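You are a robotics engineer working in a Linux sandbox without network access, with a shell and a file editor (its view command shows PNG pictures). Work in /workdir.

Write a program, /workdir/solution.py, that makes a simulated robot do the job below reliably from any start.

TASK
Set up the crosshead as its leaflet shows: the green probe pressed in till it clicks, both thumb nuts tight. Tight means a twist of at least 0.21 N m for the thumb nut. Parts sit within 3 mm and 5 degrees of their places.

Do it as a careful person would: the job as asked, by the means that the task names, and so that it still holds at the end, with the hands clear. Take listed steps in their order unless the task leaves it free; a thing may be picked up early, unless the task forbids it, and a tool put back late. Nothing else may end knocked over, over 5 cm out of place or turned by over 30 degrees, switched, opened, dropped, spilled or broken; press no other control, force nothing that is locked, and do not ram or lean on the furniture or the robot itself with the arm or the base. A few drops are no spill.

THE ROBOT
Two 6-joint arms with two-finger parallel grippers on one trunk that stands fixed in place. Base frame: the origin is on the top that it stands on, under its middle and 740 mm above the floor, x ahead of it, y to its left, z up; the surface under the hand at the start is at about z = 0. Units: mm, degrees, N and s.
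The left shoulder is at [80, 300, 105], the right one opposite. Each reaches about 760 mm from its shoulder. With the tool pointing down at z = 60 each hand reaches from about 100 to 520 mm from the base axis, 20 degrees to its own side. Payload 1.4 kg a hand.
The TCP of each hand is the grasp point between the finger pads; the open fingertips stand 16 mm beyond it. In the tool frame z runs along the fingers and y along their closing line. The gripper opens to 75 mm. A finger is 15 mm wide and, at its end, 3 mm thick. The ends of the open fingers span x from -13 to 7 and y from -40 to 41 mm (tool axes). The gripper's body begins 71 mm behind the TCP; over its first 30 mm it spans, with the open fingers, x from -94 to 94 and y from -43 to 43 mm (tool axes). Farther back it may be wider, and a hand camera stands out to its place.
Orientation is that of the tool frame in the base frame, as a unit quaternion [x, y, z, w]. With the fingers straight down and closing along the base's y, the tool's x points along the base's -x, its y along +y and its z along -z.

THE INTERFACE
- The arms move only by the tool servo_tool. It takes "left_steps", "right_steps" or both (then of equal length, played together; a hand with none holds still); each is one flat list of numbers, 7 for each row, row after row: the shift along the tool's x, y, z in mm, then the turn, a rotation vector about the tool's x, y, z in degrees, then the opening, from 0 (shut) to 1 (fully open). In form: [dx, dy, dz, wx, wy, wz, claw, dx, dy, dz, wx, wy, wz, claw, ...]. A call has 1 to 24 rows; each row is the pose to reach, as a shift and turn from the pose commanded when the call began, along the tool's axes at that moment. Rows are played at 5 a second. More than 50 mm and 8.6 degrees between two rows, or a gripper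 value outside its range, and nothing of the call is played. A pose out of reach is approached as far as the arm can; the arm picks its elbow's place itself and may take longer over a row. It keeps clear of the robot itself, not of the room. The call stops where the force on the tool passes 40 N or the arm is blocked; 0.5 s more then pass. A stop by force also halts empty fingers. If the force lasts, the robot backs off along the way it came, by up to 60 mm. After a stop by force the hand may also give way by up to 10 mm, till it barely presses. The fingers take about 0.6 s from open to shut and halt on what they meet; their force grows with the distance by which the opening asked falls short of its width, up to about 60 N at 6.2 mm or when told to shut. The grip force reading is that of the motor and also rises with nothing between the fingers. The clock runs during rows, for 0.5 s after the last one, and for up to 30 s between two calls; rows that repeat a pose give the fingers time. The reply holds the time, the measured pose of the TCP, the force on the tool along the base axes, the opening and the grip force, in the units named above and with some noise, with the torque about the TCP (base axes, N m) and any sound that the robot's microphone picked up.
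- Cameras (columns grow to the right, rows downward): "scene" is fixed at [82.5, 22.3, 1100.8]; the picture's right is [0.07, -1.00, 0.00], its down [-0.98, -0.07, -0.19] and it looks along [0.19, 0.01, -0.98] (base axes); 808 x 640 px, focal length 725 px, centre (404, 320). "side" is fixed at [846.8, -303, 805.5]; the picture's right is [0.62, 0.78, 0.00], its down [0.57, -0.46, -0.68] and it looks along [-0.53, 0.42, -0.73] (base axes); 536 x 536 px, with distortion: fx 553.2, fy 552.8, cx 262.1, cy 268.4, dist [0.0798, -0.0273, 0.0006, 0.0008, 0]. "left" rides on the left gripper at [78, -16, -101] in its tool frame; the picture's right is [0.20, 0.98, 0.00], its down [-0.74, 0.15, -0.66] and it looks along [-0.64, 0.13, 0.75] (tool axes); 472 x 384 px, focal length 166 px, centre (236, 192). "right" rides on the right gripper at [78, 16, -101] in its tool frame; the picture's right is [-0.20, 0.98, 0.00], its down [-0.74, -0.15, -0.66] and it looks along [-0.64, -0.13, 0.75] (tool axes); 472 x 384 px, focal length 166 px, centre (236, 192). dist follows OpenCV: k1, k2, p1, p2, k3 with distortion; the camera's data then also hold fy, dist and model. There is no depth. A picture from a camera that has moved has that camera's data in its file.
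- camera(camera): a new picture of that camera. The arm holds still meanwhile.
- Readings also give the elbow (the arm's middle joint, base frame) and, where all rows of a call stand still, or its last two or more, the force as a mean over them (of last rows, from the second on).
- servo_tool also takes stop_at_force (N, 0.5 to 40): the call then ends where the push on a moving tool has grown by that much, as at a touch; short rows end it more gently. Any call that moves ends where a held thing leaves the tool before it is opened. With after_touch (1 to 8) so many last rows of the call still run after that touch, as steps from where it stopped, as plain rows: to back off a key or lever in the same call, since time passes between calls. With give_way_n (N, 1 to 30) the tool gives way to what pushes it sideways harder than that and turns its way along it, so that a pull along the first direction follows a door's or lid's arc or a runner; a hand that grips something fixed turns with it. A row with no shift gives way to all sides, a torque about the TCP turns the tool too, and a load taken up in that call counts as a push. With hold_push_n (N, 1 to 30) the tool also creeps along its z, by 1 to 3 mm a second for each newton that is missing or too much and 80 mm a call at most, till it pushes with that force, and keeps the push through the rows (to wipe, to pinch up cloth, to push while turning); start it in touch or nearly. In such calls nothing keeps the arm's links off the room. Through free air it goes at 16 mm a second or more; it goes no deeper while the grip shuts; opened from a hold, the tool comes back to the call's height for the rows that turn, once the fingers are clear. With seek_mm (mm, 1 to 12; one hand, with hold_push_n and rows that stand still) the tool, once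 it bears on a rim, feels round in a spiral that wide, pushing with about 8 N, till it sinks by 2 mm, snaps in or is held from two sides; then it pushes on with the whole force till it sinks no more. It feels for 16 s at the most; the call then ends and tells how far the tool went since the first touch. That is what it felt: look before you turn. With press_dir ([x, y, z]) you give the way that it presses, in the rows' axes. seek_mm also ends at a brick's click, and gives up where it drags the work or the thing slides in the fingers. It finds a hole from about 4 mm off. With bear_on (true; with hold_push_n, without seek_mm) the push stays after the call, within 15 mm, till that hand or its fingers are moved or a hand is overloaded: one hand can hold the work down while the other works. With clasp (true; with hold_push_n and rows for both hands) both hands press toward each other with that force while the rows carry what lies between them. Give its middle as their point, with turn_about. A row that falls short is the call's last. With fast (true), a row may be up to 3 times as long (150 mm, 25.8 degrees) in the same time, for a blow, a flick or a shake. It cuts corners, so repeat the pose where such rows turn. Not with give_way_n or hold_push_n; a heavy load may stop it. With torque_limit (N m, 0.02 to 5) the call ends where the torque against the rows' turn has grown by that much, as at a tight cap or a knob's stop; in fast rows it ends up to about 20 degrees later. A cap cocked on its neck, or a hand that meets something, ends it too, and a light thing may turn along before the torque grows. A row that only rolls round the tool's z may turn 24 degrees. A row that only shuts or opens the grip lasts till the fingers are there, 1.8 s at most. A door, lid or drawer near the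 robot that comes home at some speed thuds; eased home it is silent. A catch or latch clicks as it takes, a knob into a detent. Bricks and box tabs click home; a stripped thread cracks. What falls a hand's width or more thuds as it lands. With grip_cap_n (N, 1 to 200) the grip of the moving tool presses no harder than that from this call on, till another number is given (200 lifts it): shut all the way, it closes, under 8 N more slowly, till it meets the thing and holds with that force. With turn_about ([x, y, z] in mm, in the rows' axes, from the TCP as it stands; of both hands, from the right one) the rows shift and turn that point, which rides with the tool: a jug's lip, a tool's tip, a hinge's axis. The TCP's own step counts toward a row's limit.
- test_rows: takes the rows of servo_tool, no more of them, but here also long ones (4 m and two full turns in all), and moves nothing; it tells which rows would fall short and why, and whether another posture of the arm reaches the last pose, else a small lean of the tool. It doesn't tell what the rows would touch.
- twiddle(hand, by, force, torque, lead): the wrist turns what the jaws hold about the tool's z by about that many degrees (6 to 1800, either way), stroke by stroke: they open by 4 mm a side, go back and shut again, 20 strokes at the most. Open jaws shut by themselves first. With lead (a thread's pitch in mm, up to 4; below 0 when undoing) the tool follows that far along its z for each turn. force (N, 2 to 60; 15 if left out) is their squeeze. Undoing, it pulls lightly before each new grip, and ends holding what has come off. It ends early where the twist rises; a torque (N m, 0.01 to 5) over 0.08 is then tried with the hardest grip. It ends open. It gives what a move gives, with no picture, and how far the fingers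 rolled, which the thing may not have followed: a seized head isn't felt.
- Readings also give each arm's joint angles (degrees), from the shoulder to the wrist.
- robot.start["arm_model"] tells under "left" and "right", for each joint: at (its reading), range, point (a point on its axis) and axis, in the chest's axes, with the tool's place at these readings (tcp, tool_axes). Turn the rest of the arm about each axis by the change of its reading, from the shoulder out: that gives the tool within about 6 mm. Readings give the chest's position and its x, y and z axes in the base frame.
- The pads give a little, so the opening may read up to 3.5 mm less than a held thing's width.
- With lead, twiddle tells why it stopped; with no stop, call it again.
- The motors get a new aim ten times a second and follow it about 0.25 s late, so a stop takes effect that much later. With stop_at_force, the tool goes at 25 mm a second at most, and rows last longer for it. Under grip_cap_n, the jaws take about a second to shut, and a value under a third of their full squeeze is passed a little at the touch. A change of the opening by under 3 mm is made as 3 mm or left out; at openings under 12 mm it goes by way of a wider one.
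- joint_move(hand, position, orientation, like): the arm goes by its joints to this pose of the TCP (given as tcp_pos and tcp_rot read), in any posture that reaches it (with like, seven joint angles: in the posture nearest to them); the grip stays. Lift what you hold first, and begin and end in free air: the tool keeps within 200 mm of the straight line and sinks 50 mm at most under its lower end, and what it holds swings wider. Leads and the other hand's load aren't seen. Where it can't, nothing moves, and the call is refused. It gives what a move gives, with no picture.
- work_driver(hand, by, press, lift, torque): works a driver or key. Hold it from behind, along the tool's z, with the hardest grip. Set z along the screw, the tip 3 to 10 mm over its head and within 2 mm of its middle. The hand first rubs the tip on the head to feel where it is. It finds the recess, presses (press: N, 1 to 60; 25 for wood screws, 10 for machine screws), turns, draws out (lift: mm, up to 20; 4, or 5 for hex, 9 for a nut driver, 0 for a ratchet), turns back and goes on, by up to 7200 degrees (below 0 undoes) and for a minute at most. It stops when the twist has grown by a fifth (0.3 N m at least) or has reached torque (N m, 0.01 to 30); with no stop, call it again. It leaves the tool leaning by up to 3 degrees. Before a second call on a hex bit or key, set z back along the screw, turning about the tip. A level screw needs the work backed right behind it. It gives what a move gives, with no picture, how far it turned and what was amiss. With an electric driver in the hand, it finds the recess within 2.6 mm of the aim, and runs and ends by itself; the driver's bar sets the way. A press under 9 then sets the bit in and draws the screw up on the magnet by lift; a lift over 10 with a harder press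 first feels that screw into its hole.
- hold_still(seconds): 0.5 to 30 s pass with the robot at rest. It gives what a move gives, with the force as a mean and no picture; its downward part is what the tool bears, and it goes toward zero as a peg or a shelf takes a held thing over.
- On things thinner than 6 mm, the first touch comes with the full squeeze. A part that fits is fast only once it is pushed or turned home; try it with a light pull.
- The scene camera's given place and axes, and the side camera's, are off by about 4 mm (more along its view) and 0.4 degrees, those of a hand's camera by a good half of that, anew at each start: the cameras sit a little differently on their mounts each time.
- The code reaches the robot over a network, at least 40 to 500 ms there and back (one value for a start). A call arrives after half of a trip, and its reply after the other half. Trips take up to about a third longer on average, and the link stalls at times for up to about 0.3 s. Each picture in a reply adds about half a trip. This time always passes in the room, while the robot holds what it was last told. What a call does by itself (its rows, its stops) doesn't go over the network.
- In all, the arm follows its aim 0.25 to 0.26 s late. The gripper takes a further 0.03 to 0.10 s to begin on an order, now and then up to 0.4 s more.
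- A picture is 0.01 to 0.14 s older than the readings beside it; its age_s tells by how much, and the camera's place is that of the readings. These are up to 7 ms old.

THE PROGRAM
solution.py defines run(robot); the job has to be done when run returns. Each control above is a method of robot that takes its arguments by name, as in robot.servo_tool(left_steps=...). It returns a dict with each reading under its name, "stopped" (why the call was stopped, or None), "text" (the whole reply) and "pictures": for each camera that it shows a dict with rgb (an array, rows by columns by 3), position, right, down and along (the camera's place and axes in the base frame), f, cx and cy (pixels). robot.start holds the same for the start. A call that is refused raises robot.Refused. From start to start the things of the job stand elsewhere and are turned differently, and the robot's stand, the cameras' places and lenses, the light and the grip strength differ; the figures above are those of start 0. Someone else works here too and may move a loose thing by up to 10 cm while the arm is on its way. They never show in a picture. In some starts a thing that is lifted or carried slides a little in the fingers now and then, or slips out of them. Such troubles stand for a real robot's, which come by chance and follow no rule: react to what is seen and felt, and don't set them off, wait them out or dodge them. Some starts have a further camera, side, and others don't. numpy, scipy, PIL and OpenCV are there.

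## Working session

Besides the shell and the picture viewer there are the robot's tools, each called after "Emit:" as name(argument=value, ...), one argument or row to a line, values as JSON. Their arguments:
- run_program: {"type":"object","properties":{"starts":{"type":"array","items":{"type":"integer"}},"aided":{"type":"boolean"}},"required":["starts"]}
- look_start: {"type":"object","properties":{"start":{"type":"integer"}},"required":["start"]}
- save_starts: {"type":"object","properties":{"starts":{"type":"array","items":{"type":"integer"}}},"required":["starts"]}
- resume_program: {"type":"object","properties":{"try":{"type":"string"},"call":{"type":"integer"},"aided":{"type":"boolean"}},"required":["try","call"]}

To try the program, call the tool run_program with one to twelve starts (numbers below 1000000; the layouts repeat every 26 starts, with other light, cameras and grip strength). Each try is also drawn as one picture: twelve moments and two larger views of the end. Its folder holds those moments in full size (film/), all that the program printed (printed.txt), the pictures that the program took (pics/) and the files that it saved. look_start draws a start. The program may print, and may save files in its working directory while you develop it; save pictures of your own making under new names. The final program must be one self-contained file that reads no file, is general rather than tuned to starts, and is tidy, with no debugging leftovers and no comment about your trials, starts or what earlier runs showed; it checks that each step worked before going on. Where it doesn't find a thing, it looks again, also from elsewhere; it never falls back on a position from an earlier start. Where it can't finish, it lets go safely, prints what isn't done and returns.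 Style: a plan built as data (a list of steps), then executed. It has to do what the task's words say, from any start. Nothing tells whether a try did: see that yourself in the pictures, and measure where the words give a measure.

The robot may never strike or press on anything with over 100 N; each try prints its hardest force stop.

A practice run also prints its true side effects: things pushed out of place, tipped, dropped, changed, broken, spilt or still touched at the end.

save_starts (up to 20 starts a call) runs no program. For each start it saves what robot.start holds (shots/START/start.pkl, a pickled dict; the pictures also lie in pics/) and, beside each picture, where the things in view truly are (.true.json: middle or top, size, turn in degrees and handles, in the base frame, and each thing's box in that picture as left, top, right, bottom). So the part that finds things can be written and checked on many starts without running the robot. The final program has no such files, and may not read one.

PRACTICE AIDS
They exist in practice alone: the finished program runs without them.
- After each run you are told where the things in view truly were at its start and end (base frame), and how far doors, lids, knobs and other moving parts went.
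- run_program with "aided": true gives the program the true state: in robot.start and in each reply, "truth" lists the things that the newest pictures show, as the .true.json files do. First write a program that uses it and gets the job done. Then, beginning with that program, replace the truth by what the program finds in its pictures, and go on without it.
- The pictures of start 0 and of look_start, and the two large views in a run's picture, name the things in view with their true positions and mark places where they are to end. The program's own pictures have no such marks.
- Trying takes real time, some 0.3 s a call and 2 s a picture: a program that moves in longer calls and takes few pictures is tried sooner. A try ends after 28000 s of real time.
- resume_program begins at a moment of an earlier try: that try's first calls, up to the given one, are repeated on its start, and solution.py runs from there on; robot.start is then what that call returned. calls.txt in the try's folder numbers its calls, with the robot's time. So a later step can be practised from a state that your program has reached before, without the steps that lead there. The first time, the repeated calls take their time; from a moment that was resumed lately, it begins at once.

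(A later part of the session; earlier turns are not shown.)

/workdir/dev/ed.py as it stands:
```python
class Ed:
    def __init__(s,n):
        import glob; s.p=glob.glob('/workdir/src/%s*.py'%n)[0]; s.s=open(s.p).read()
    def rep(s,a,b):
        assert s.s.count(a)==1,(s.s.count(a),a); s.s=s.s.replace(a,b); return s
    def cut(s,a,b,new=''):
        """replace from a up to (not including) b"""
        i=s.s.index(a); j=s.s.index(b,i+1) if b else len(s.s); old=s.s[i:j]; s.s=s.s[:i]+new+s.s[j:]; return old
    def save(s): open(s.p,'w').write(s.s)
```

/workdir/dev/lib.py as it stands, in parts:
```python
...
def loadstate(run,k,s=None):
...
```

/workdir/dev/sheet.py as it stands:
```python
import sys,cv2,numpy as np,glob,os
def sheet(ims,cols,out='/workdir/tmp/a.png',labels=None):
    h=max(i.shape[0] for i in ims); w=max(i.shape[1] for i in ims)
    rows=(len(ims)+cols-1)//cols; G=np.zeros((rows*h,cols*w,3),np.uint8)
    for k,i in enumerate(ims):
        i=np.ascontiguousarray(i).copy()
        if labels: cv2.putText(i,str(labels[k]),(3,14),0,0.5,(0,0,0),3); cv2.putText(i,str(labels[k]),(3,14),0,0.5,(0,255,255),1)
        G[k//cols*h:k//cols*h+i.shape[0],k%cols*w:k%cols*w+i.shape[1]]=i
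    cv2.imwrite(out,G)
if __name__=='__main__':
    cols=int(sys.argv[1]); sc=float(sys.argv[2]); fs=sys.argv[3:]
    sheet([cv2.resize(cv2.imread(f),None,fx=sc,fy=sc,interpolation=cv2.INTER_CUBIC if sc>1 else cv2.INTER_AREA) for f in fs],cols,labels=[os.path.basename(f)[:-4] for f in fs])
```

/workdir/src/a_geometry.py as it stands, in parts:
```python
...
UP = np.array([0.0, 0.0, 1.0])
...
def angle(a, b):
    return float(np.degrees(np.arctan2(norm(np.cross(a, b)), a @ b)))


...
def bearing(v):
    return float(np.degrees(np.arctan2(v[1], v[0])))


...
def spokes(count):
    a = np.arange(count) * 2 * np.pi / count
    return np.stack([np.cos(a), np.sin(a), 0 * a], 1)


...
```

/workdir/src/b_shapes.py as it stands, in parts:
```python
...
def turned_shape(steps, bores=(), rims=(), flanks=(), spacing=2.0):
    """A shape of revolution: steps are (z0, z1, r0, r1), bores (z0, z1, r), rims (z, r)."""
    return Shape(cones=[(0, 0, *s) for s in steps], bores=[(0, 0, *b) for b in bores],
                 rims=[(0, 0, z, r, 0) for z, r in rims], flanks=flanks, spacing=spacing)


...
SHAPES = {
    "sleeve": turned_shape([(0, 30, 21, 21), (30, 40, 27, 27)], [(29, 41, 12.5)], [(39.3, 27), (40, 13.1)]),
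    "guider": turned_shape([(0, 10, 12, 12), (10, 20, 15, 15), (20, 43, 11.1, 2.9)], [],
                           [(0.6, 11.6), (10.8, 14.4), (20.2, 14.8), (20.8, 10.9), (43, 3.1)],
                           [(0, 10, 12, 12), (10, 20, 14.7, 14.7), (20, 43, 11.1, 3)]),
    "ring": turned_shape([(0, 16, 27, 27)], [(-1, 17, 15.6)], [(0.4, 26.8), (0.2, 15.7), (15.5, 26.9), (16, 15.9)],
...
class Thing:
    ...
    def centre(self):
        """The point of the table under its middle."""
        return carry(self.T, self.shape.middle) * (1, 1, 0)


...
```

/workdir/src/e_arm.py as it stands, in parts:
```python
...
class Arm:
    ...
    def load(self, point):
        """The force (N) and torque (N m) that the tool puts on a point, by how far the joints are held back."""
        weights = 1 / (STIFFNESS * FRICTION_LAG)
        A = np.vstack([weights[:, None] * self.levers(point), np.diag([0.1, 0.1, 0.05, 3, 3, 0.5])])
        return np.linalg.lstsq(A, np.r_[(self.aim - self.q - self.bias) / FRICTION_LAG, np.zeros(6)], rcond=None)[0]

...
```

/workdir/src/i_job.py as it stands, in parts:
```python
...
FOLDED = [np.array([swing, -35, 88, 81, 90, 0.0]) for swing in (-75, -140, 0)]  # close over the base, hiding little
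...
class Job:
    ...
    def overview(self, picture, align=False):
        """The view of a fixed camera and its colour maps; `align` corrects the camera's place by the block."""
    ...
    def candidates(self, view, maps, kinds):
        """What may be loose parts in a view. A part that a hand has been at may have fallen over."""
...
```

View /workdir/tmp/a.png

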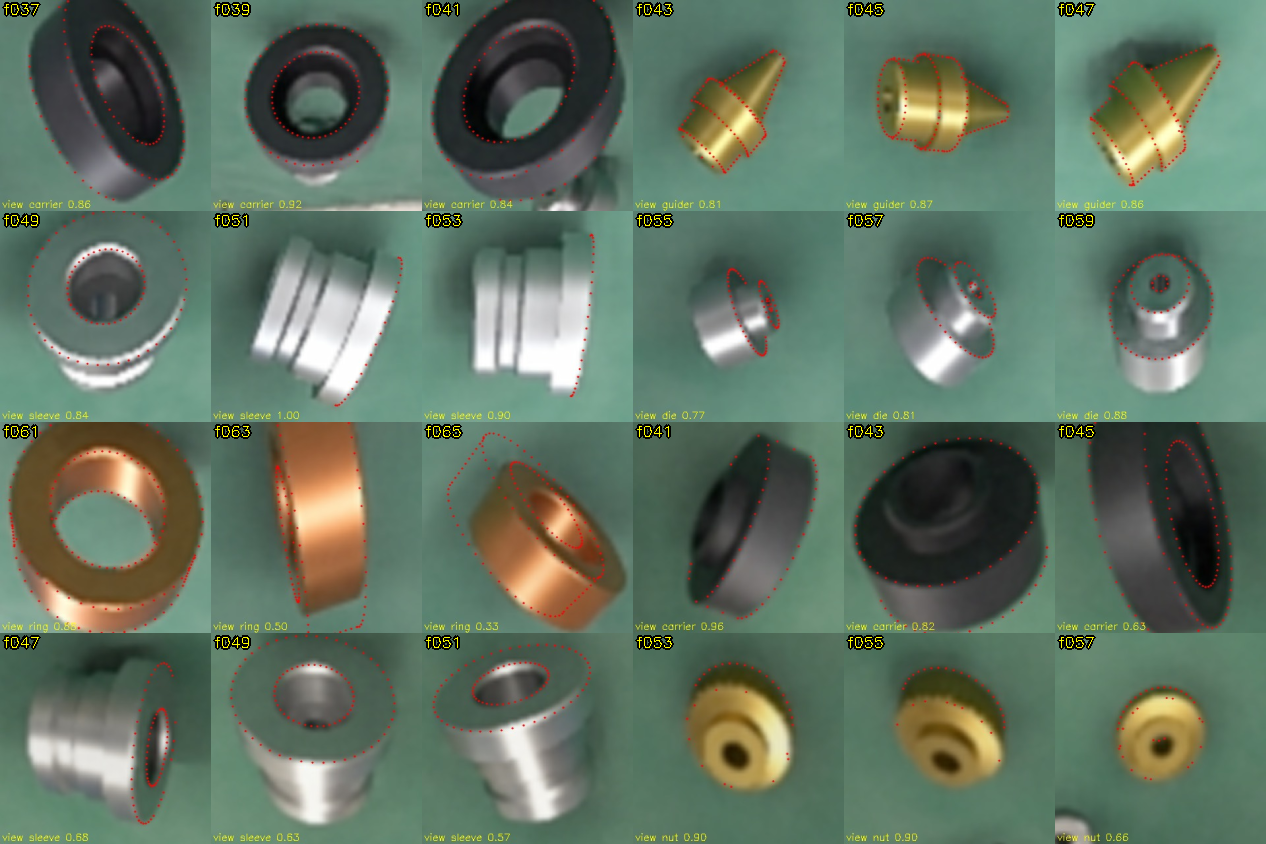

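```bash
cd /workdir; cd dev; cat > /tmp/e.py <<'EOF'
from ed import Ed
e=Ed('b_')
e.rep('''    flanks: tuple = ()    # z0, z1, r0, r1
''','''    flanks: tuple = ()    # z0, z1, r0, r1
    under: tuple = ()     # z, r: rims that count only in a view from the side or from below
''')
e.rep('''        points, tangents = [self.points], [self.tangents]
        for z0''','''        points, tangents = [self.points], [self.tangents]
        for z, r in self.under if eye[2] - self.height < 0.4 * np.hypot(eye[0], eye[1]) else ():
            points.append(r * spokes(24) + z * UP)
            tangents.append(np.cross(UP, spokes(24)))
        for z0''')
e.rep('''def turned_shape(steps, bores=(), rims=(), flanks=(), spacing=2.0):''','''def turned_shape(steps, bores=(), rims=(), flanks=(), under=(), spacing=2.0):''')
e.rep('''flanks=flanks, spacing=spacing)''','''flanks=flanks, under=under, spacing=spacing)''')
e.rep('''[(29, 41, 12.5)], [(39.3, 27), (40, 13.1)]),''','''[(29, 41, 12.5)], [(39.3, 27), (40, 13.1)],
                           under=[(0.4, 20.8), (30.4, 26.8)]),''')
e.rep('''[(5, 22, 26.6, 26.6)]),''','''[(5, 22, 26.6, 26.6)], [(0.2, 14.8)]),''')
e.rep('''[(17, 16), (26, 8.6), (26, 2.3)]),''','''[(17, 16), (26, 8.6), (26, 2.3)], under=[(0.4, 15.8)]),''')
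e.rep('''(38, 57, 8, 8)], 1.5),''','''(38, 57, 8, 8)], spacing=1.5),''')
e.rep('''(24, 46, 6.9, 6.9)], 1.5),''','''(24, 46, 6.9, 6.9)], spacing=1.5),''')
e.rep('''[(8.8, 11), (9, 4.4)], spacing=1.5),''','''[(8.8, 11), (9, 4.4)], under=[(0.2, 11), (0, 4.4)], spacing=1.5),''')
e.rep('''[(4, 13, 14.5, 14.5)]),''','''[(4, 13, 14.5, 14.5)], [(0.2, 8), (0, 3.9)]),''')
e.save()
EOF
PYTHONPATH=. python /tmp/e.py; cd ..; ls runs/047_start1/pics | grep -E "scene|side" | tr '\n' ' '; ls runs/047_start4/pics | grep -E "scene|side" | tr '\n' ' '; cat dev/x1.py | head -40
cat > dev/t60.py <<'EOF'
from lib import *
for run,k0 in (('047_start1',196),('047_start4',195)):
    job=loadstate(run,'laid'); job.handled=set(SHAPES); job.things=[t for t in job.things if t.fixed]
    fs=sorted(f for f in glob.glob(f'/workdir/runs/{run}/pics/*_s[ci]*.png') if int(os.path.basename(f)[:3])>k0)
    for f,post in list(zip([f for f in fs if 'scene' in f],FOLDED))[:2]:
        P=json.load(open(f[:-3]+'json')); P['rgb']=cv2.imread(f)[:,:,::-1].copy()
        for a in job.arms: a.q=post
        view,maps=job.overview(P); t0=time.time()
        c=job.candidates(view,maps,list(SHAPES)); print(f,time.time()-t0)
        for kind in SHAPES:
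            L=sorted([t for t in c if t.kind==kind],key=lambda t:-t.trust)[:5]
            print('  ',kind,'; '.join('%.2f (%d,%d) t%d y%d'%(t.trust,*t.centre[:2],angle(t.T[:3,2],UP),bearing(t.T[:,2])) for t in L))
EOF
cd dev; python t60.py
```

```text
000_scene.json 000_scene.png 000_side.json 000_side.png 005_scene.json 005_scene.png 006_scene.json 006_scene.png 237_scene.json 237_scene.png 240_scene.json 240_scene.png 241_side.json 241_side.png 244_scene.json 244_scene.png 000_scene.json 000_scene.png 000_side.json 000_side.png 005_scene.json 005_scene.png 006_scene.json 006_scene.png 235_scene.json 235_scene.png 238_scene.json 238_scene.png 239_side.json 239_side.png 242_scene.json 242_scene.png from x0 import *
import glob
from sheet import sheet
np.set_printoptions(precision=2,suppress=True,linewidth=200)
def camT(P):
    R=np.array([P['right'],P['down'],P['along']],float).T; u,_,v=np.linalg.svd(R); return pose(u@v,P['position'])
def proj(P,X,T=None):
    T=camT(P) if T is None else T
    v=(np.asarray(X,float)-T[:3,3])@T[:3,:3]; x,y=v[...,0]/v[...,2],v[...,1]/v[...,2]
    if P.get('dist') is not None:
        k1,k2,p1,p2,k3=P['dist']; r=x*x+y*y; g=1+r*(k1+r*(k2+r*k3))
        x,y=x*g+2*p1*x*y+p2*(r+2*x*x),y*g+p1*(r+2*y*y)+2*p2*x*y
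    return np.stack([P['cx']-.5+P['f']*x,P['cy']-.5+P.get('fy',P['f'])*y],-1)
def sample(img,uv,interp=cv2.INTER_CUBIC):
    uv=uv.astype(np.float32); return cv2.remap(img,uv[...,0],uv[...,1],interp)
def truth(s):
    T={}
    for f in glob.glob(f'/workdir/shots/{s}/pics/*.true.json'):
        for t in json.load(open(f))['things']: T[(t['name'],tuple(t['centre']))]=t
    return list(T.values())
def start(s): return pickle.load(open(f'/workdir/shots/{s}/start.pkl','rb'))
def blockT(s):
    pr=[t for t in truth(s) if t['name']=='heat probe'][0]; R=Rz(pr['yaw']+90)
    return pose(R,np.r_[pr['centre'][:2],0]+R@[-145,130,0])
def loadlog(run):
    out=[]
    for e in pickle.load(open(f'{run}/log.pkl','rb')):
        for c,P in e['reply'].get('pictures',{}).items(): out.append(dict(P,name=c,last=e['last'],n=e['n'],cmd=e['cmd'],truth=e['reply'].get('truth')))
    return out
def loadpics(run):
    out=[]
    for f in sorted(glob.glob(f'{run}/pics/*[tde].json')):
        if 'true' in f: continue
        P=json.load(open(f)); P['rgb']=cv2.imread(f[:-4]+'png')[:,:,::-1].copy(); P['name']=f[:-5].split('_')[-1]; P['id']=os.path.basename(f)[:-5]; out.append(P)
    return out
def facing(P,p,half=45,px=300,T=None):
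    T=camT(P) if T is None else T
    d=np.array(p)-T[:3,3]; d/=np.linalg.norm(d); r=np.cross(d,[0,0,1]); r/=np.linalg.norm(r); dn=np.cross(d,r)
    g=(np.arange(px)-px/2+.5)*2*half/px
    return sample(P['rgb'][:,:,::-1].copy(),proj(P,p+g[None,:,None]*r+g[:,None,None]*dn,T))
/workdir/runs/047_start1/pics/237_scene.png 19.75767707824707
   sleeve 0.59 (338,-40) t79 y-64; 0.52 (646,-393) t0 y-72; 0.52 (380,422) t78 y-118; 0.45 (676,-397) t179 y19; 0.44 (331,-39) t79 y119
   guider 1.06 (160,59) t0 y114; 0.63 (166,67) t90 y56; 0.61 (254,-31) t118 y-1; 0.60 (168,60) t118 y1; 0.58 (164,56) t117 y-56
   ring 0.99 (480,192) t0 y37; 0.73 (464,-195) t90 y89; 0.52 (477,191) t90 y47; 0.51 (477,190) t89 y-151; 0.51 (474,176) t90 y72
   carrier 1.00 (249,331) t90 y60; 0.97 (251,335) t90 y-120; 0.49 (374,419) t90 y-111; 0.43 (335,-46) t179 y-84; 0.41 (324,-41) t90 y-32
   die 0.97 (737,-39) t89 y93; 0.76 (680,-35) t89 y89; 0.70 (697,-34) t89 y87; 0.63 (386,423) t89 y-72; 0.63 (388,423) t90 y25
   heater 1.15 (313,-163) t0 y58; 1.15 (367,-154) t0 y66; 1.12 (496,-9) t0 y-101; 1.09 (535,-46) t0 y58; 0.67 (642,-41) t0 y62
   probe 0.91 (462,-5) t0 y4; 0.33 (495,8) t90 y-116; 0.32 (481,9) t89 y-31; 0.31 (506,0) t90 y166; 0.25 (497,4) t90 y-150
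   plate 1.03 (366,-26) t0 y17; 0.14 (383,22) t0 y50; 0.14 (414,-46) t0 y109; 0.11 (415,432) t0 y171; 0.11 (349,441) t0 y105
   collar 1.03 (205,-60) t0 y39; 1.03 (323,-260) t0 y-25; 0.97 (591,-39) t89 y91; 0.94 (324,-162) t90 y87; 0.93 (607,-38) t89 y92
   nut 1.04 (205,-115) t0 y-16; 0.96 (248,-31) t0 y-132; 0.96 (250,-31) t179 y29; 0.88 (202,-109) t90 y-63; 0.78 (159,59) t90 y168
/workdir/runs/047_start1/pics/240_scene.png 22.161056756973267
   sleeve 0.51 (646,-392) t0 y-95; 0.47 (676,-397) t179 y36; 0.46 (329,-44) t79 y-69; 0.44 (380,415) t79 y-107; 0.44 (331,-39) t79 y119
   guider 1.06 (160,59) t0 y120; 0.69 (166,64) t117 y40; 0.66 (161,66) t118 y94; 0.63 (159,54) t118 y-104; 0.61 (155,64) t90 y143
   ring 0.97 (480,192) t0 y14; 0.69 (465,-195) t90 y89; 0.68 (465,-195) t90 y-88; 0.52 (477,190) t89 y-151; 0.51 (478,191) t90 y39
   carrier 0.52 (373,420) t89 y-105; 0.40 (338,-45) t179 y-73; 0.40 (325,-41) t90 y-32; 0.40 (323,-26) t90 y-57; 0.37 (379,425) t179 y81
   die 0.97 (737,-39) t89 y93; 0.96 (133,0) t90 y62; 0.73 (677,-35) t89 y88; 0.67 (697,-34) t89 y87; 0.65 (383,422) t89 y-138
   heater 1.15 (313,-163) t0 y45; 1.15 (367,-154) t0 y44; 1.12 (496,-9) t0 y-99; 1.08 (535,-46) t0 y67; 0.66 (643,-41) t0 y133
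   probe 1.01 (464,-4) t0 y3; 0.35 (481,9) t89 y-31; 0.24 (497,4) t90 y-150; 0.24 (506,0) t90 y174; 0.20 (493,9) t89 y-127
   plate 1.03 (365,-26) t0 y14; 0.16 (350,413) t0 y-13; 0.15 (353,443) t0 y-19; 0.14 (414,-46) t0 y106; 0.12 (415,433) t0 y151
   collar 1.03 (323,-260) t0 y-28; 1.03 (205,-60) t0 y44; 0.96 (594,-39) t89 y92; 0.95 (324,-162) t90 y88; 0.93 (609,-38) t90 y-86
   nut 1.04 (205,-115) t0 y-3; 0.97 (248,-31) t0 y-133; 0.95 (250,-31) t179 y29; 0.91 (162,57) t89 y133; 0.90 (162,58) t89 y-50
/workdir/runs/047_start4/pics/235_scene.png 23.088942050933838
   sleeve 0.66 (316,-474) t79 y89; 0.64 (314,-473) t78 y-24; 0.56 (315,-478) t78 y0; 0.51 (317,-464) t78 y-110; 0.50 (305,-477) t179 y-4
   guider 0.83 (221,27) t90 y-175; 0.73 (188,-87) t118 y153; 0.73 (218,29) t117 y159; 0.73 (228,28) t117 y0; 0.71 (230,35) t118 y55
   ring 1.03 (297,220) t89 y19; 1.03 (297,220) t90 y-159; 0.42 (471,-290) t90 y96; 0.41 (467,-290) t89 y-82; 0.27 (473,-490) t89 y103
   carrier 0.70 (361,70) t89 y-33; 0.68 (314,-474) t179 y142; 0.60 (316,-473) t89 y-177; 0.54 (317,-473) t90 y-31; 0.51 (313,-476) t90 y70
   die 1.01 (427,0) t90 y160; 0.85 (313,-475) t179 y-120; 0.72 (427,1) t89 y55; 0.67 (427,2) t89 y-77; 0.64 (429,-1) t0 y-72
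   heater 1.15 (172,-250) t0 y-173; 1.15 (353,-347) t0 y2; 1.15 (542,-224) t0 y-111; 1.15 (262,-366) t0 y81; 0.91 (431,-7) t0 y19
   probe 0.78 (470,-301) t0 y-141; 0.10 (478,-289) t89 y-136; 0.06 (464,-286) t89 y-63; 0.05 (471,-285) t89 y-96; 0.04 (482,-297) t90 y-167
   plate 1.03 (486,-556) t0 y18; 0.14 (545,-523) t0 y79; 0.12 (472,-534) t0 y16; 0.12 (281,-469) t0 y109; 0.12 (344,-468) t0 y148
   collar 1.03 (280,-30) t0 y-143; 1.03 (314,-315) t0 y140; 1.00 (586,-368) t90 y86; 0.98 (639,-369) t90 y88; 0.95 (769,-380) t90 y90
   nut 1.03 (523,-359) t179 y35; 1.02 (524,-359) t0 y48; 0.98 (192,-89) t0 y104; 0.97 (190,-95) t90 y51; 0.90 (234,28) t89 y-175
/workdir/runs/047_start4/pics/238_scene.png 23.04298448562622
   sleeve 0.66 (316,-474) t79 y89; 0.54 (316,-477) t79 y-172; 0.52 (314,-473) t78 y-25; 0.49 (305,-477) t179 y-9; 0.49 (315,-477) t78 y0
   guider 0.86 (221,27) t90 y-175; 0.79 (218,30) t117 y159; 0.72 (226,32) t118 y56; 0.72 (188,-87) t118 y153; 0.68 (221,18) t90 y-89
   ring 1.03 (297,220) t89 y19; 1.03 (297,220) t90 y-159; 0.35 (467,-287) t89 y-81; 0.29 (471,-488) t89 y103; 0.27 (469,-289) t90 y102
   carrier 0.71 (361,69) t89 y-33; 0.62 (314,-474) t179 y87; 0.61 (313,-470) t89 y-105; 0.59 (316,-476) t89 y-176; 0.51 (307,-473) t90 y-9
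   die 0.93 (427,1) t90 y159; 0.80 (313,-475) t179 y-136; 0.68 (427,2) t89 y-77; 0.66 (427,1) t90 y55; 0.64 (429,-1) t0 y-74
   heater 1.15 (353,-347) t0 y6; 1.15 (542,-225) t0 y-113; 1.15 (262,-366) t0 y81; 1.14 (172,-250) t0 y-172; 0.96 (431,-7) t0 y28
   probe 0.78 (470,-301) t0 y-160; 0.11 (480,-298) t89 y-167; 0.07 (478,-289) t89 y-136; 0.06 (463,-286) t90 y-64; 0.04 (471,-285) t90 y-95
   plate 1.03 (486,-556) t0 y124; 0.17 (542,-521) t0 y-20; 0.13 (281,-469) t0 y89; 0.13 (344,-467) t0 y-179; 0.12 (472,-534) t0 y-25
   collar 1.03 (280,-30) t0 y-140; 1.03 (314,-315) t0 y140; 1.00 (586,-368) t90 y86; 0.98 (639,-369) t90 y88; 0.95 (769,-380) t90 y90
   nut 1.03 (523,-359) t179 y-5; 1.03 (524,-359) t0 y49; 0.98 (234,29) t89 y-175; 0.96 (192,-89) t0 y96; 0.95 (190,-95) t90 y51
```

```bash
cd /workdir; wc -l src/*.py; diff -rq src src_045; ls dev | head -100
```

```text
   117 src/a_geometry.py
   178 src/b_shapes.py
   164 src/c_sight.py
   128 src/d_kinematics.py
   293 src/e_arm.py
   185 src/f_survey.py
   192 src/g_planning.py
   173 src/h_work.py
   657 src/i_job.py
    45 src/z_plan.py
  2132 total
Files src/a_geometry.py and src_045/a_geometry.py differ
Files src/b_shapes.py and src_045/b_shapes.py differ
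Files src/e_arm.py and src_045/e_arm.py differ
Files src/f_survey.py and src_045/f_survey.py differ
Files src/g_planning.py and src_045/g_planning.py differ
Files src/i_job.py and src_045/i_job.py differ
__pycache__
build.py
cal2.py
cal3.py
cal4.py
calstudy.py
e1.py
e2.py
e3.py
e4.py
e5.py
e6.py
e7.py
e8.py
ed.py
fake.py
fit2.py
fit3.py
fitparts.py
hooks.py
lg.sh
lib.py
p.sh
sheet.py
t1.py
t10.py
t11.py
t12.py
t13.py
t14.py
t15.py
t16.py
t17.py
t18.py
t19.py
t2.py
t20.py
t21.py
t22.py
t23.py
t24.py
t25.py
t26.py
t27.py
t28.py
t29.py
t3.py
t30.py
t31.py
t32.py
t33.py
t34.py
t35.py
t36.py
t37.py
t38.py
t39.py
t4.py
t40.py
t41.py
t42.py
t43.py
t44.py
t45.py
t46.py
t5.py
t50.py
t6.py
t60.py
t7.py
t8.py
t9.py
tr.sh
tw.py
x0.py
x1.py
x2.py
zoom.py
```

```bash
cd /workdir; cat src/a_geometry.py src/b_shapes.py
```

```text
"""Sets up the extrusion crosshead as its leaflet shows.

Units are mm, degrees, N and s. A pose is a 4 x 4 matrix in the base frame.
"""
import contextlib
import functools
import itertools
import re
from dataclasses import dataclass, field

import cv2
import numpy as np
from scipy.optimize import least_squares
from scipy.spatial.transform import Rotation

# ---------------------------------------------------------------- geometry

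UP = np.array([0.0, 0.0, 1.0])
norm = np.linalg.norm


def unit(v):
    return v / np.maximum(norm(v, axis=-1, keepdims=True), 1e-9)


def about(axis, degrees):
    """Rotation matrices about a coordinate axis (0, 1 or 2), for one angle or many."""
    a = np.radians(degrees)
    i, j = (axis + 1) % 3, (axis + 2) % 3
    R = np.zeros(np.shape(a) + (3, 3))
    R[..., axis, axis] = 1
    R[..., i, i] = R[..., j, j] = np.cos(a)
    R[..., j, i] = np.sin(a)
    R[..., i, j] = -np.sin(a)
    return R


def pose(R=np.eye(3), p=(0, 0, 0)):
    T = np.zeros(np.broadcast_shapes(np.shape(R)[:-2], np.shape(p)[:-1]) + (4, 4))
    T[..., :3, :3], T[..., :3, 3], T[..., 3, 3] = R, p, 1
    return T


def inverse(T):
    return np.linalg.inv(T)


def carry(T, points):
    return np.asarray(points, float) @ T[:3, :3].T + T[:3, 3]


def twist(d):
    """The pose of a shift and a rotation vector in degrees."""
    return pose(cv2.Rodrigues(np.radians(np.asarray(d[3:6], float)))[0], d[:3])


def untwist(T):
    turn = Rotation.from_matrix(T[..., :3, :3]).as_rotvec(degrees=True)
    return np.concatenate([T[..., :3, 3], turn], -1)


def shifted(T, shift):
    return pose(T[:3, :3], T[:3, 3] + shift)


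def raised(T, height):
    return pose(p=height * UP) @ T


def turned(T, rotation, point):
    """T turned by a rotation of the base frame about a point."""
    return pose(rotation @ T[:3, :3], point + rotation @ (T[:3, 3] - point))


def between(A, B, share):
    return A @ twist(untwist(inverse(A) @ B) * share)


def aligning(a, b):
    """The smallest rotation that takes direction a to direction b."""
    axis = np.cross(a, b)
    return cv2.Rodrigues(unit(axis) * np.arctan2(norm(axis), a @ b))[0]


def level(T):
    """T stood upright about its origin, or on its head if it nearly stands so."""
    return pose(aligning(T[:3, 2], UP if T[2, 2] > -0.7 else -UP) @ T[:3, :3], T[:3, 3])


def wrap(degrees):
    return (degrees + 180) % 360 - 180


def angle(a, b):
    return float(np.degrees(np.arctan2(norm(np.cross(a, b)), a @ b)))


def to_segment(points, a, b):
    share = np.clip(((points - a) * (b - a)).sum(-1) / ((b - a) ** 2).sum(-1), 0, 1)
    return norm(points - a - share[..., None] * (b - a), axis=-1)


def bearing(v):
    return float(np.degrees(np.arctan2(v[1], v[0])))


def flat(x, y, yaw=0.0, z=0.0):
    return pose(about(2, yaw), (x, y, z))


def spokes(count):
    a = np.arange(count) * 2 * np.pi / count
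    return np.stack([np.cos(a), np.sin(a), 0 * a], 1)


def lattice(xs, ys, zs):
    return np.array(list(itertools.product(xs, ys, zs)), float)
# ---------------------------------------------------------------- shapes


@dataclass
class Shape:
    """A solid made of upright cones and boxes, with the edges by which it is seen.

    A rim's or an outline's last number tells whether the picture is brighter
    outside it (1), inside it (-1) or either (0).
    """

    cones: tuple = ()     # x, y, z0, z1, r0, r1
    boxes: tuple = ()     # x, y, z0, z1, half x, half y
    bores: tuple = ()     # x, y, z0, z1, r
    rims: tuple = ()      # x, y, z, r, contrast
    outlines: tuple = ()  # z, half x, half y, contrast
    flanks: tuple = ()    # z0, z1, r0, r1
    under: tuple = ()     # z, r: rims that count only in a view from the side or from below
    spacing: float = 2.5

    def __post_init__(self):
        edges = [(np.zeros((0, 3)), np.zeros((0, 3)), 0)]
        for x, y, z, r, contrast in self.rims:
            out = spokes(int(np.clip(6.3 * r / self.spacing, 10, 48)))
            edges.append(((x, y, z) + r * out, np.cross(UP, out), contrast))
        for z, a, b, contrast in self.outlines:
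            for out, half, length in zip(spokes(4), (a, b, a, b), (b, a, b, a)):
                along = np.cross(UP, out)
                s = np.linspace(2 - length, length - 2, int(length / self.spacing))[:, None]
                edges.append((z * UP + half * out + s * along, along + 0 * s, contrast))
        self.points = np.vstack([e[0] for e in edges])
        self.tangents = np.vstack([e[1] for e in edges])
        self.contrasts = np.concatenate([np.full(len(e[0]), e[2]) for e in edges])
        self.radius = max([np.hypot(c[0], c[1]) + max(c[4:]) for c in self.cones]
                          + [np.hypot(abs(b[0]) + b[4], abs(b[1]) + b[5]) for b in self.boxes])
        self.height = max(s[3] for s in (*self.cones, *self.boxes))
        self.middle, self.reach = UP * self.height / 2, np.hypot(self.radius, self.height / 2)
        self.pieces = [np.vstack([(x, y, z0) + r0 * spokes(8), (x, y, z1) + r1 * spokes(8)])
                       for x, y, z0, z1, r0, r1 in self.cones]
        self.pieces += [lattice(x + np.linspace(-a, a, 7), (y - b, y, y + b), (z0, z1)) for x, y, z0, z1, a, b in self.boxes]
        self.hull = np.vstack(self.pieces)

    def distance(self, points):
        """How far points of the shape's frame lie outside it."""
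        x, y, z = np.moveaxis(points, -1, 0)
        d = np.full(x.shape, 1e3)
        for cx, cy, z0, z1, r0, r1 in self.cones:
            r = r0 + (r1 - r0) * np.clip((z - z0) / (z1 - z0), 0, 1)
            d = np.minimum(d, corner(np.hypot(x - cx, y - cy) - r, np.maximum(z0 - z, z - z1)))
        for cx, cy, z0, z1, a, b in self.boxes:
            side = corner(np.abs(x - cx) - a, np.abs(y - cy) - b)
            d = np.minimum(d, corner(side, np.maximum(z0 - z, z - z1)))
        for cx, cy, z0, z1, r in self.bores:
            d = np.maximum(d, -np.maximum(np.hypot(x - cx, y - cy) - r, np.maximum(z0 - z, z - z1)))
        return d

    def edges(self, eye):
        """Edge points, their tangents and contrasts, as seen from a point of the shape's frame."""
        points, tangents = [self.points], [self.tangents]
        for z, r in self.under if eye[2] - self.height < 0.4 * np.hypot(eye[0], eye[1]) else ():
            points.append(r * spokes(24) + z * UP)
            tangents.append(np.cross(UP, spokes(24)))
        for z0, z1, r0, r1 in self.flanks:
            slope = (r1 - r0) / (z1 - z0)
            cosine = (r0 + slope * (eye[2] - z0)) / max(np.hypot(eye[0], eye[1]), 1e-6)
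            if abs(cosine) >= 1:
                continue
            s = np.linspace(1, z1 - z0 - 1, max(2, int(1.3 * (z1 - z0) / self.spacing)))[:, None]
            for sign in (1, -1):
                out = about(2, bearing(eye) + sign * np.degrees(np.arccos(cosine)))[:, 0]
                points.append((r0 + slope * s) * out + (z0 + s) * UP)
                tangents.append(unit(UP + slope * out) + 0 * s)
        points = np.vstack(points)
        return points, np.vstack(tangents), np.r_[self.contrasts, np.zeros(len(points) - len(self.points))]


def corner(a, b):
    return np.hypot(np.maximum(a, 0), np.maximum(b, 0)) + np.minimum(np.maximum(a, b), 0)


def turned_shape(steps, bores=(), rims=(), flanks=(), under=(), spacing=2.0):
    """A shape of revolution: steps are (z0, z1, r0, r1), bores (z0, z1, r), rims (z, r)."""
    return Shape(cones=[(0, 0, *s) for s in steps], bores=[(0, 0, *b) for b in bores],
                 rims=[(0, 0, z, r, 0) for z, r in rims], flanks=flanks, under=under, spacing=spacing)


TOP = 70.0
STUD_TOP = TOP + 80
HEATER_HOLES = [(40, 40), (40, -40), (-40, 40), (-40, -40)]
STUDS = [(0, 42), (0, -42)]
PROBE_HOLE = (-42, 0)

BLOCK = Shape(
    cones=[(x, y, TOP, STUD_TOP, 4, 4) for x, y in STUDS] + [(x, y, 10, 15, 7, 7) for x in (-61, 61) for y in (-74, 74)],
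    boxes=[(0, 0, 0, 10, 73, 85.3), (0, 0, 0, TOP, 58, 58), (75, 0, 12, TOP - 2, 17, 26)],
    bores=[(0, 0, TOP - 30, TOP + 1, 21.7), (*PROBE_HOLE, TOP - 26, TOP + 1, 2.6)]
    + [(x, y, TOP - 38, TOP + 1, 5) for x, y in HEATER_HOLES],
    rims=[(0, 0, TOP, 21.7, 1), (*PROBE_HOLE, TOP, 2.56, 1)]
    + [(x, y, TOP, 4.92, 1) for x, y in HEATER_HOLES],
    outlines=[(TOP, 58, 58, -1), (10, 73, 85.3, 0)])

SHAPES = {
    "sleeve": turned_shape([(0, 30, 21, 21), (30, 40, 27, 27)], [(29, 41, 12.5)], [(39.3, 27), (40, 13.1)],
                           under=[(0.4, 20.8), (30.4, 26.8)]),
    "guider": turned_shape([(0, 10, 12, 12), (10, 20, 15, 15), (20, 43, 11.1, 2.9)], [],
                           [(0.6, 11.6), (10.8, 14.4), (20.2, 14.8), (20.8, 10.9), (43, 3.1)],
                           [(0, 10, 12, 12), (10, 20, 14.7, 14.7), (20, 43, 11.1, 3)]),
    "ring": turned_shape([(0, 16, 27, 27)], [(-1, 17, 15.6)], [(0.4, 26.8), (0.2, 15.7), (15.5, 26.9), (16, 15.9)],
                         [(0, 16, 26.7, 26.7)]),
    "carrier": turned_shape([(0, 5, 15, 15), (5, 22, 27, 27)], [(-1, 23, 11.5), (12, 23, 16.5)],
                            [(5.7, 26.3), (21.7, 26.7), (21.7, 16.3)], [(5, 22, 26.6, 26.6)], [(0.2, 14.8)]),
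    "die": turned_shape([(0, 17, 16, 16), (17, 26, 9, 9)], [], [(17, 16), (26, 8.6), (26, 2.3)], under=[(0.4, 15.8)]),
    "heater": turned_shape([(0, 37, 4.8, 4.8), (37, 58, 8, 8)], [], [(0.8, 4.7), (37.9, 8), (57.4, 8.1), (58.4, 4.5)],
                           [(1, 37, 4.85, 4.85), (38, 57, 8, 8)], spacing=1.5),
    "probe": turned_shape([(0, 2, 1.1, 2.3), (2, 24, 2.3, 2.3), (24, 46, 6.8, 6.8)], [], [(0, 1.1), (24.1, 6.8), (46, 6.8)],
                          [(2, 24, 2.25, 2.25), (24, 46, 6.9, 6.9)], spacing=1.5),
    "plate": Shape(boxes=[(0, 0, 0, 10, 58, 21)], bores=[(0, 0, -1, 11, 10.5), (42, 0, -1, 11, 4.6), (-42, 0, -1, 11, 4.6)],
                   rims=[(0, 0, 10, 10.5, 0), (42, 0, 10, 4.6, 0), (-42, 0, 10, 4.6, 0)],
                   outlines=[(10, 58, 21, 0), (0, 58, 21, 0)]),
    "collar": turned_shape([(0, 9, 11, 11)], [(-1, 10, 4.4)], [(8.8, 11), (9, 4.4)], under=[(0.2, 11), (0, 4.4)], spacing=1.5),
    "nut": turned_shape([(0, 4, 8, 8), (4, 14, 15, 15)], [(-1, 15, 4)], [(5.5, 14), (13.7, 14.5), (14.5, 3.9)],
                        [(4, 13, 14.5, 14.5)], [(0.2, 8), (0, 3.9)]),
}

TUMBLES = {  # the tilts at which a part may come to rest when it falls
    "sleeve": (79, 180), "guider": (90, 118), "ring": (90,), "carrier": (90, 180), "die": (90, 180),
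    "heater": (84.5,), "probe": (90,), "plate": (), "collar": (90,), "nut": (90, 180)}

RACK = Shape(boxes=[(0, 0, 0, 46, 20, 108)])
POST = turned_shape([(0, 45, 50, 50), (45, 1000, 30, 30)])
ARM_BASE = turned_shape([(0, 135, 45, 45)])
LEAFLET = Shape(boxes=[(2, 0, 0, 328, 2, 210), (70, 0, 0, 220, 70, 200)])


@dataclass(eq=False)
class Thing:
    kind: str
    shape: Shape
    T: np.ndarray
    fixed: bool = False
    trust: float = 1.0  # how sure it is that the thing is there

    @property
    def place(self):
        return self.T[:3, 3]

    @property
    def bottom(self):
        return carry(self.T, self.shape.hull)[:, 2].min()

    @property
    def top(self):
        return carry(self.T, self.shape.hull)[:, 2].max()

    @property
    def centre(self):
        """The point of the table under its middle."""
        return carry(self.T, self.shape.middle) * (1, 1, 0)


def resting(kind, tilt):
    """A part's pose on the table, tipped about the y axis, with its middle over the origin."""
    R, shape = about(1, tilt), SHAPES[kind]
    return pose(R, (-(R @ shape.middle)[0], 0, -(shape.hull @ R[2]).min()))


def distance(points, things):
    return np.min([thing.shape.distance(carry(inverse(thing.T), points)) for thing in things], 0)


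def clearance(spheres, things):
    """For each set of spheres (x, y, z, r) the least gap to the table and the things, 40 at most."""
    centres, radii = spheres[..., :3].reshape(-1, 3), spheres[..., 3].ravel()
    gap = np.minimum(centres[:, 2] - radii, 40)
    for thing in things:
        near = norm(centres - carry(thing.T, thing.shape.middle), axis=1) < thing.shape.reach + radii + 40
        gap[near] = np.minimum(gap[near], thing.shape.distance(carry(inverse(thing.T), centres[near])) - radii[near])
    return gap.reshape(spheres.shape[:-1]).min(-1)
```

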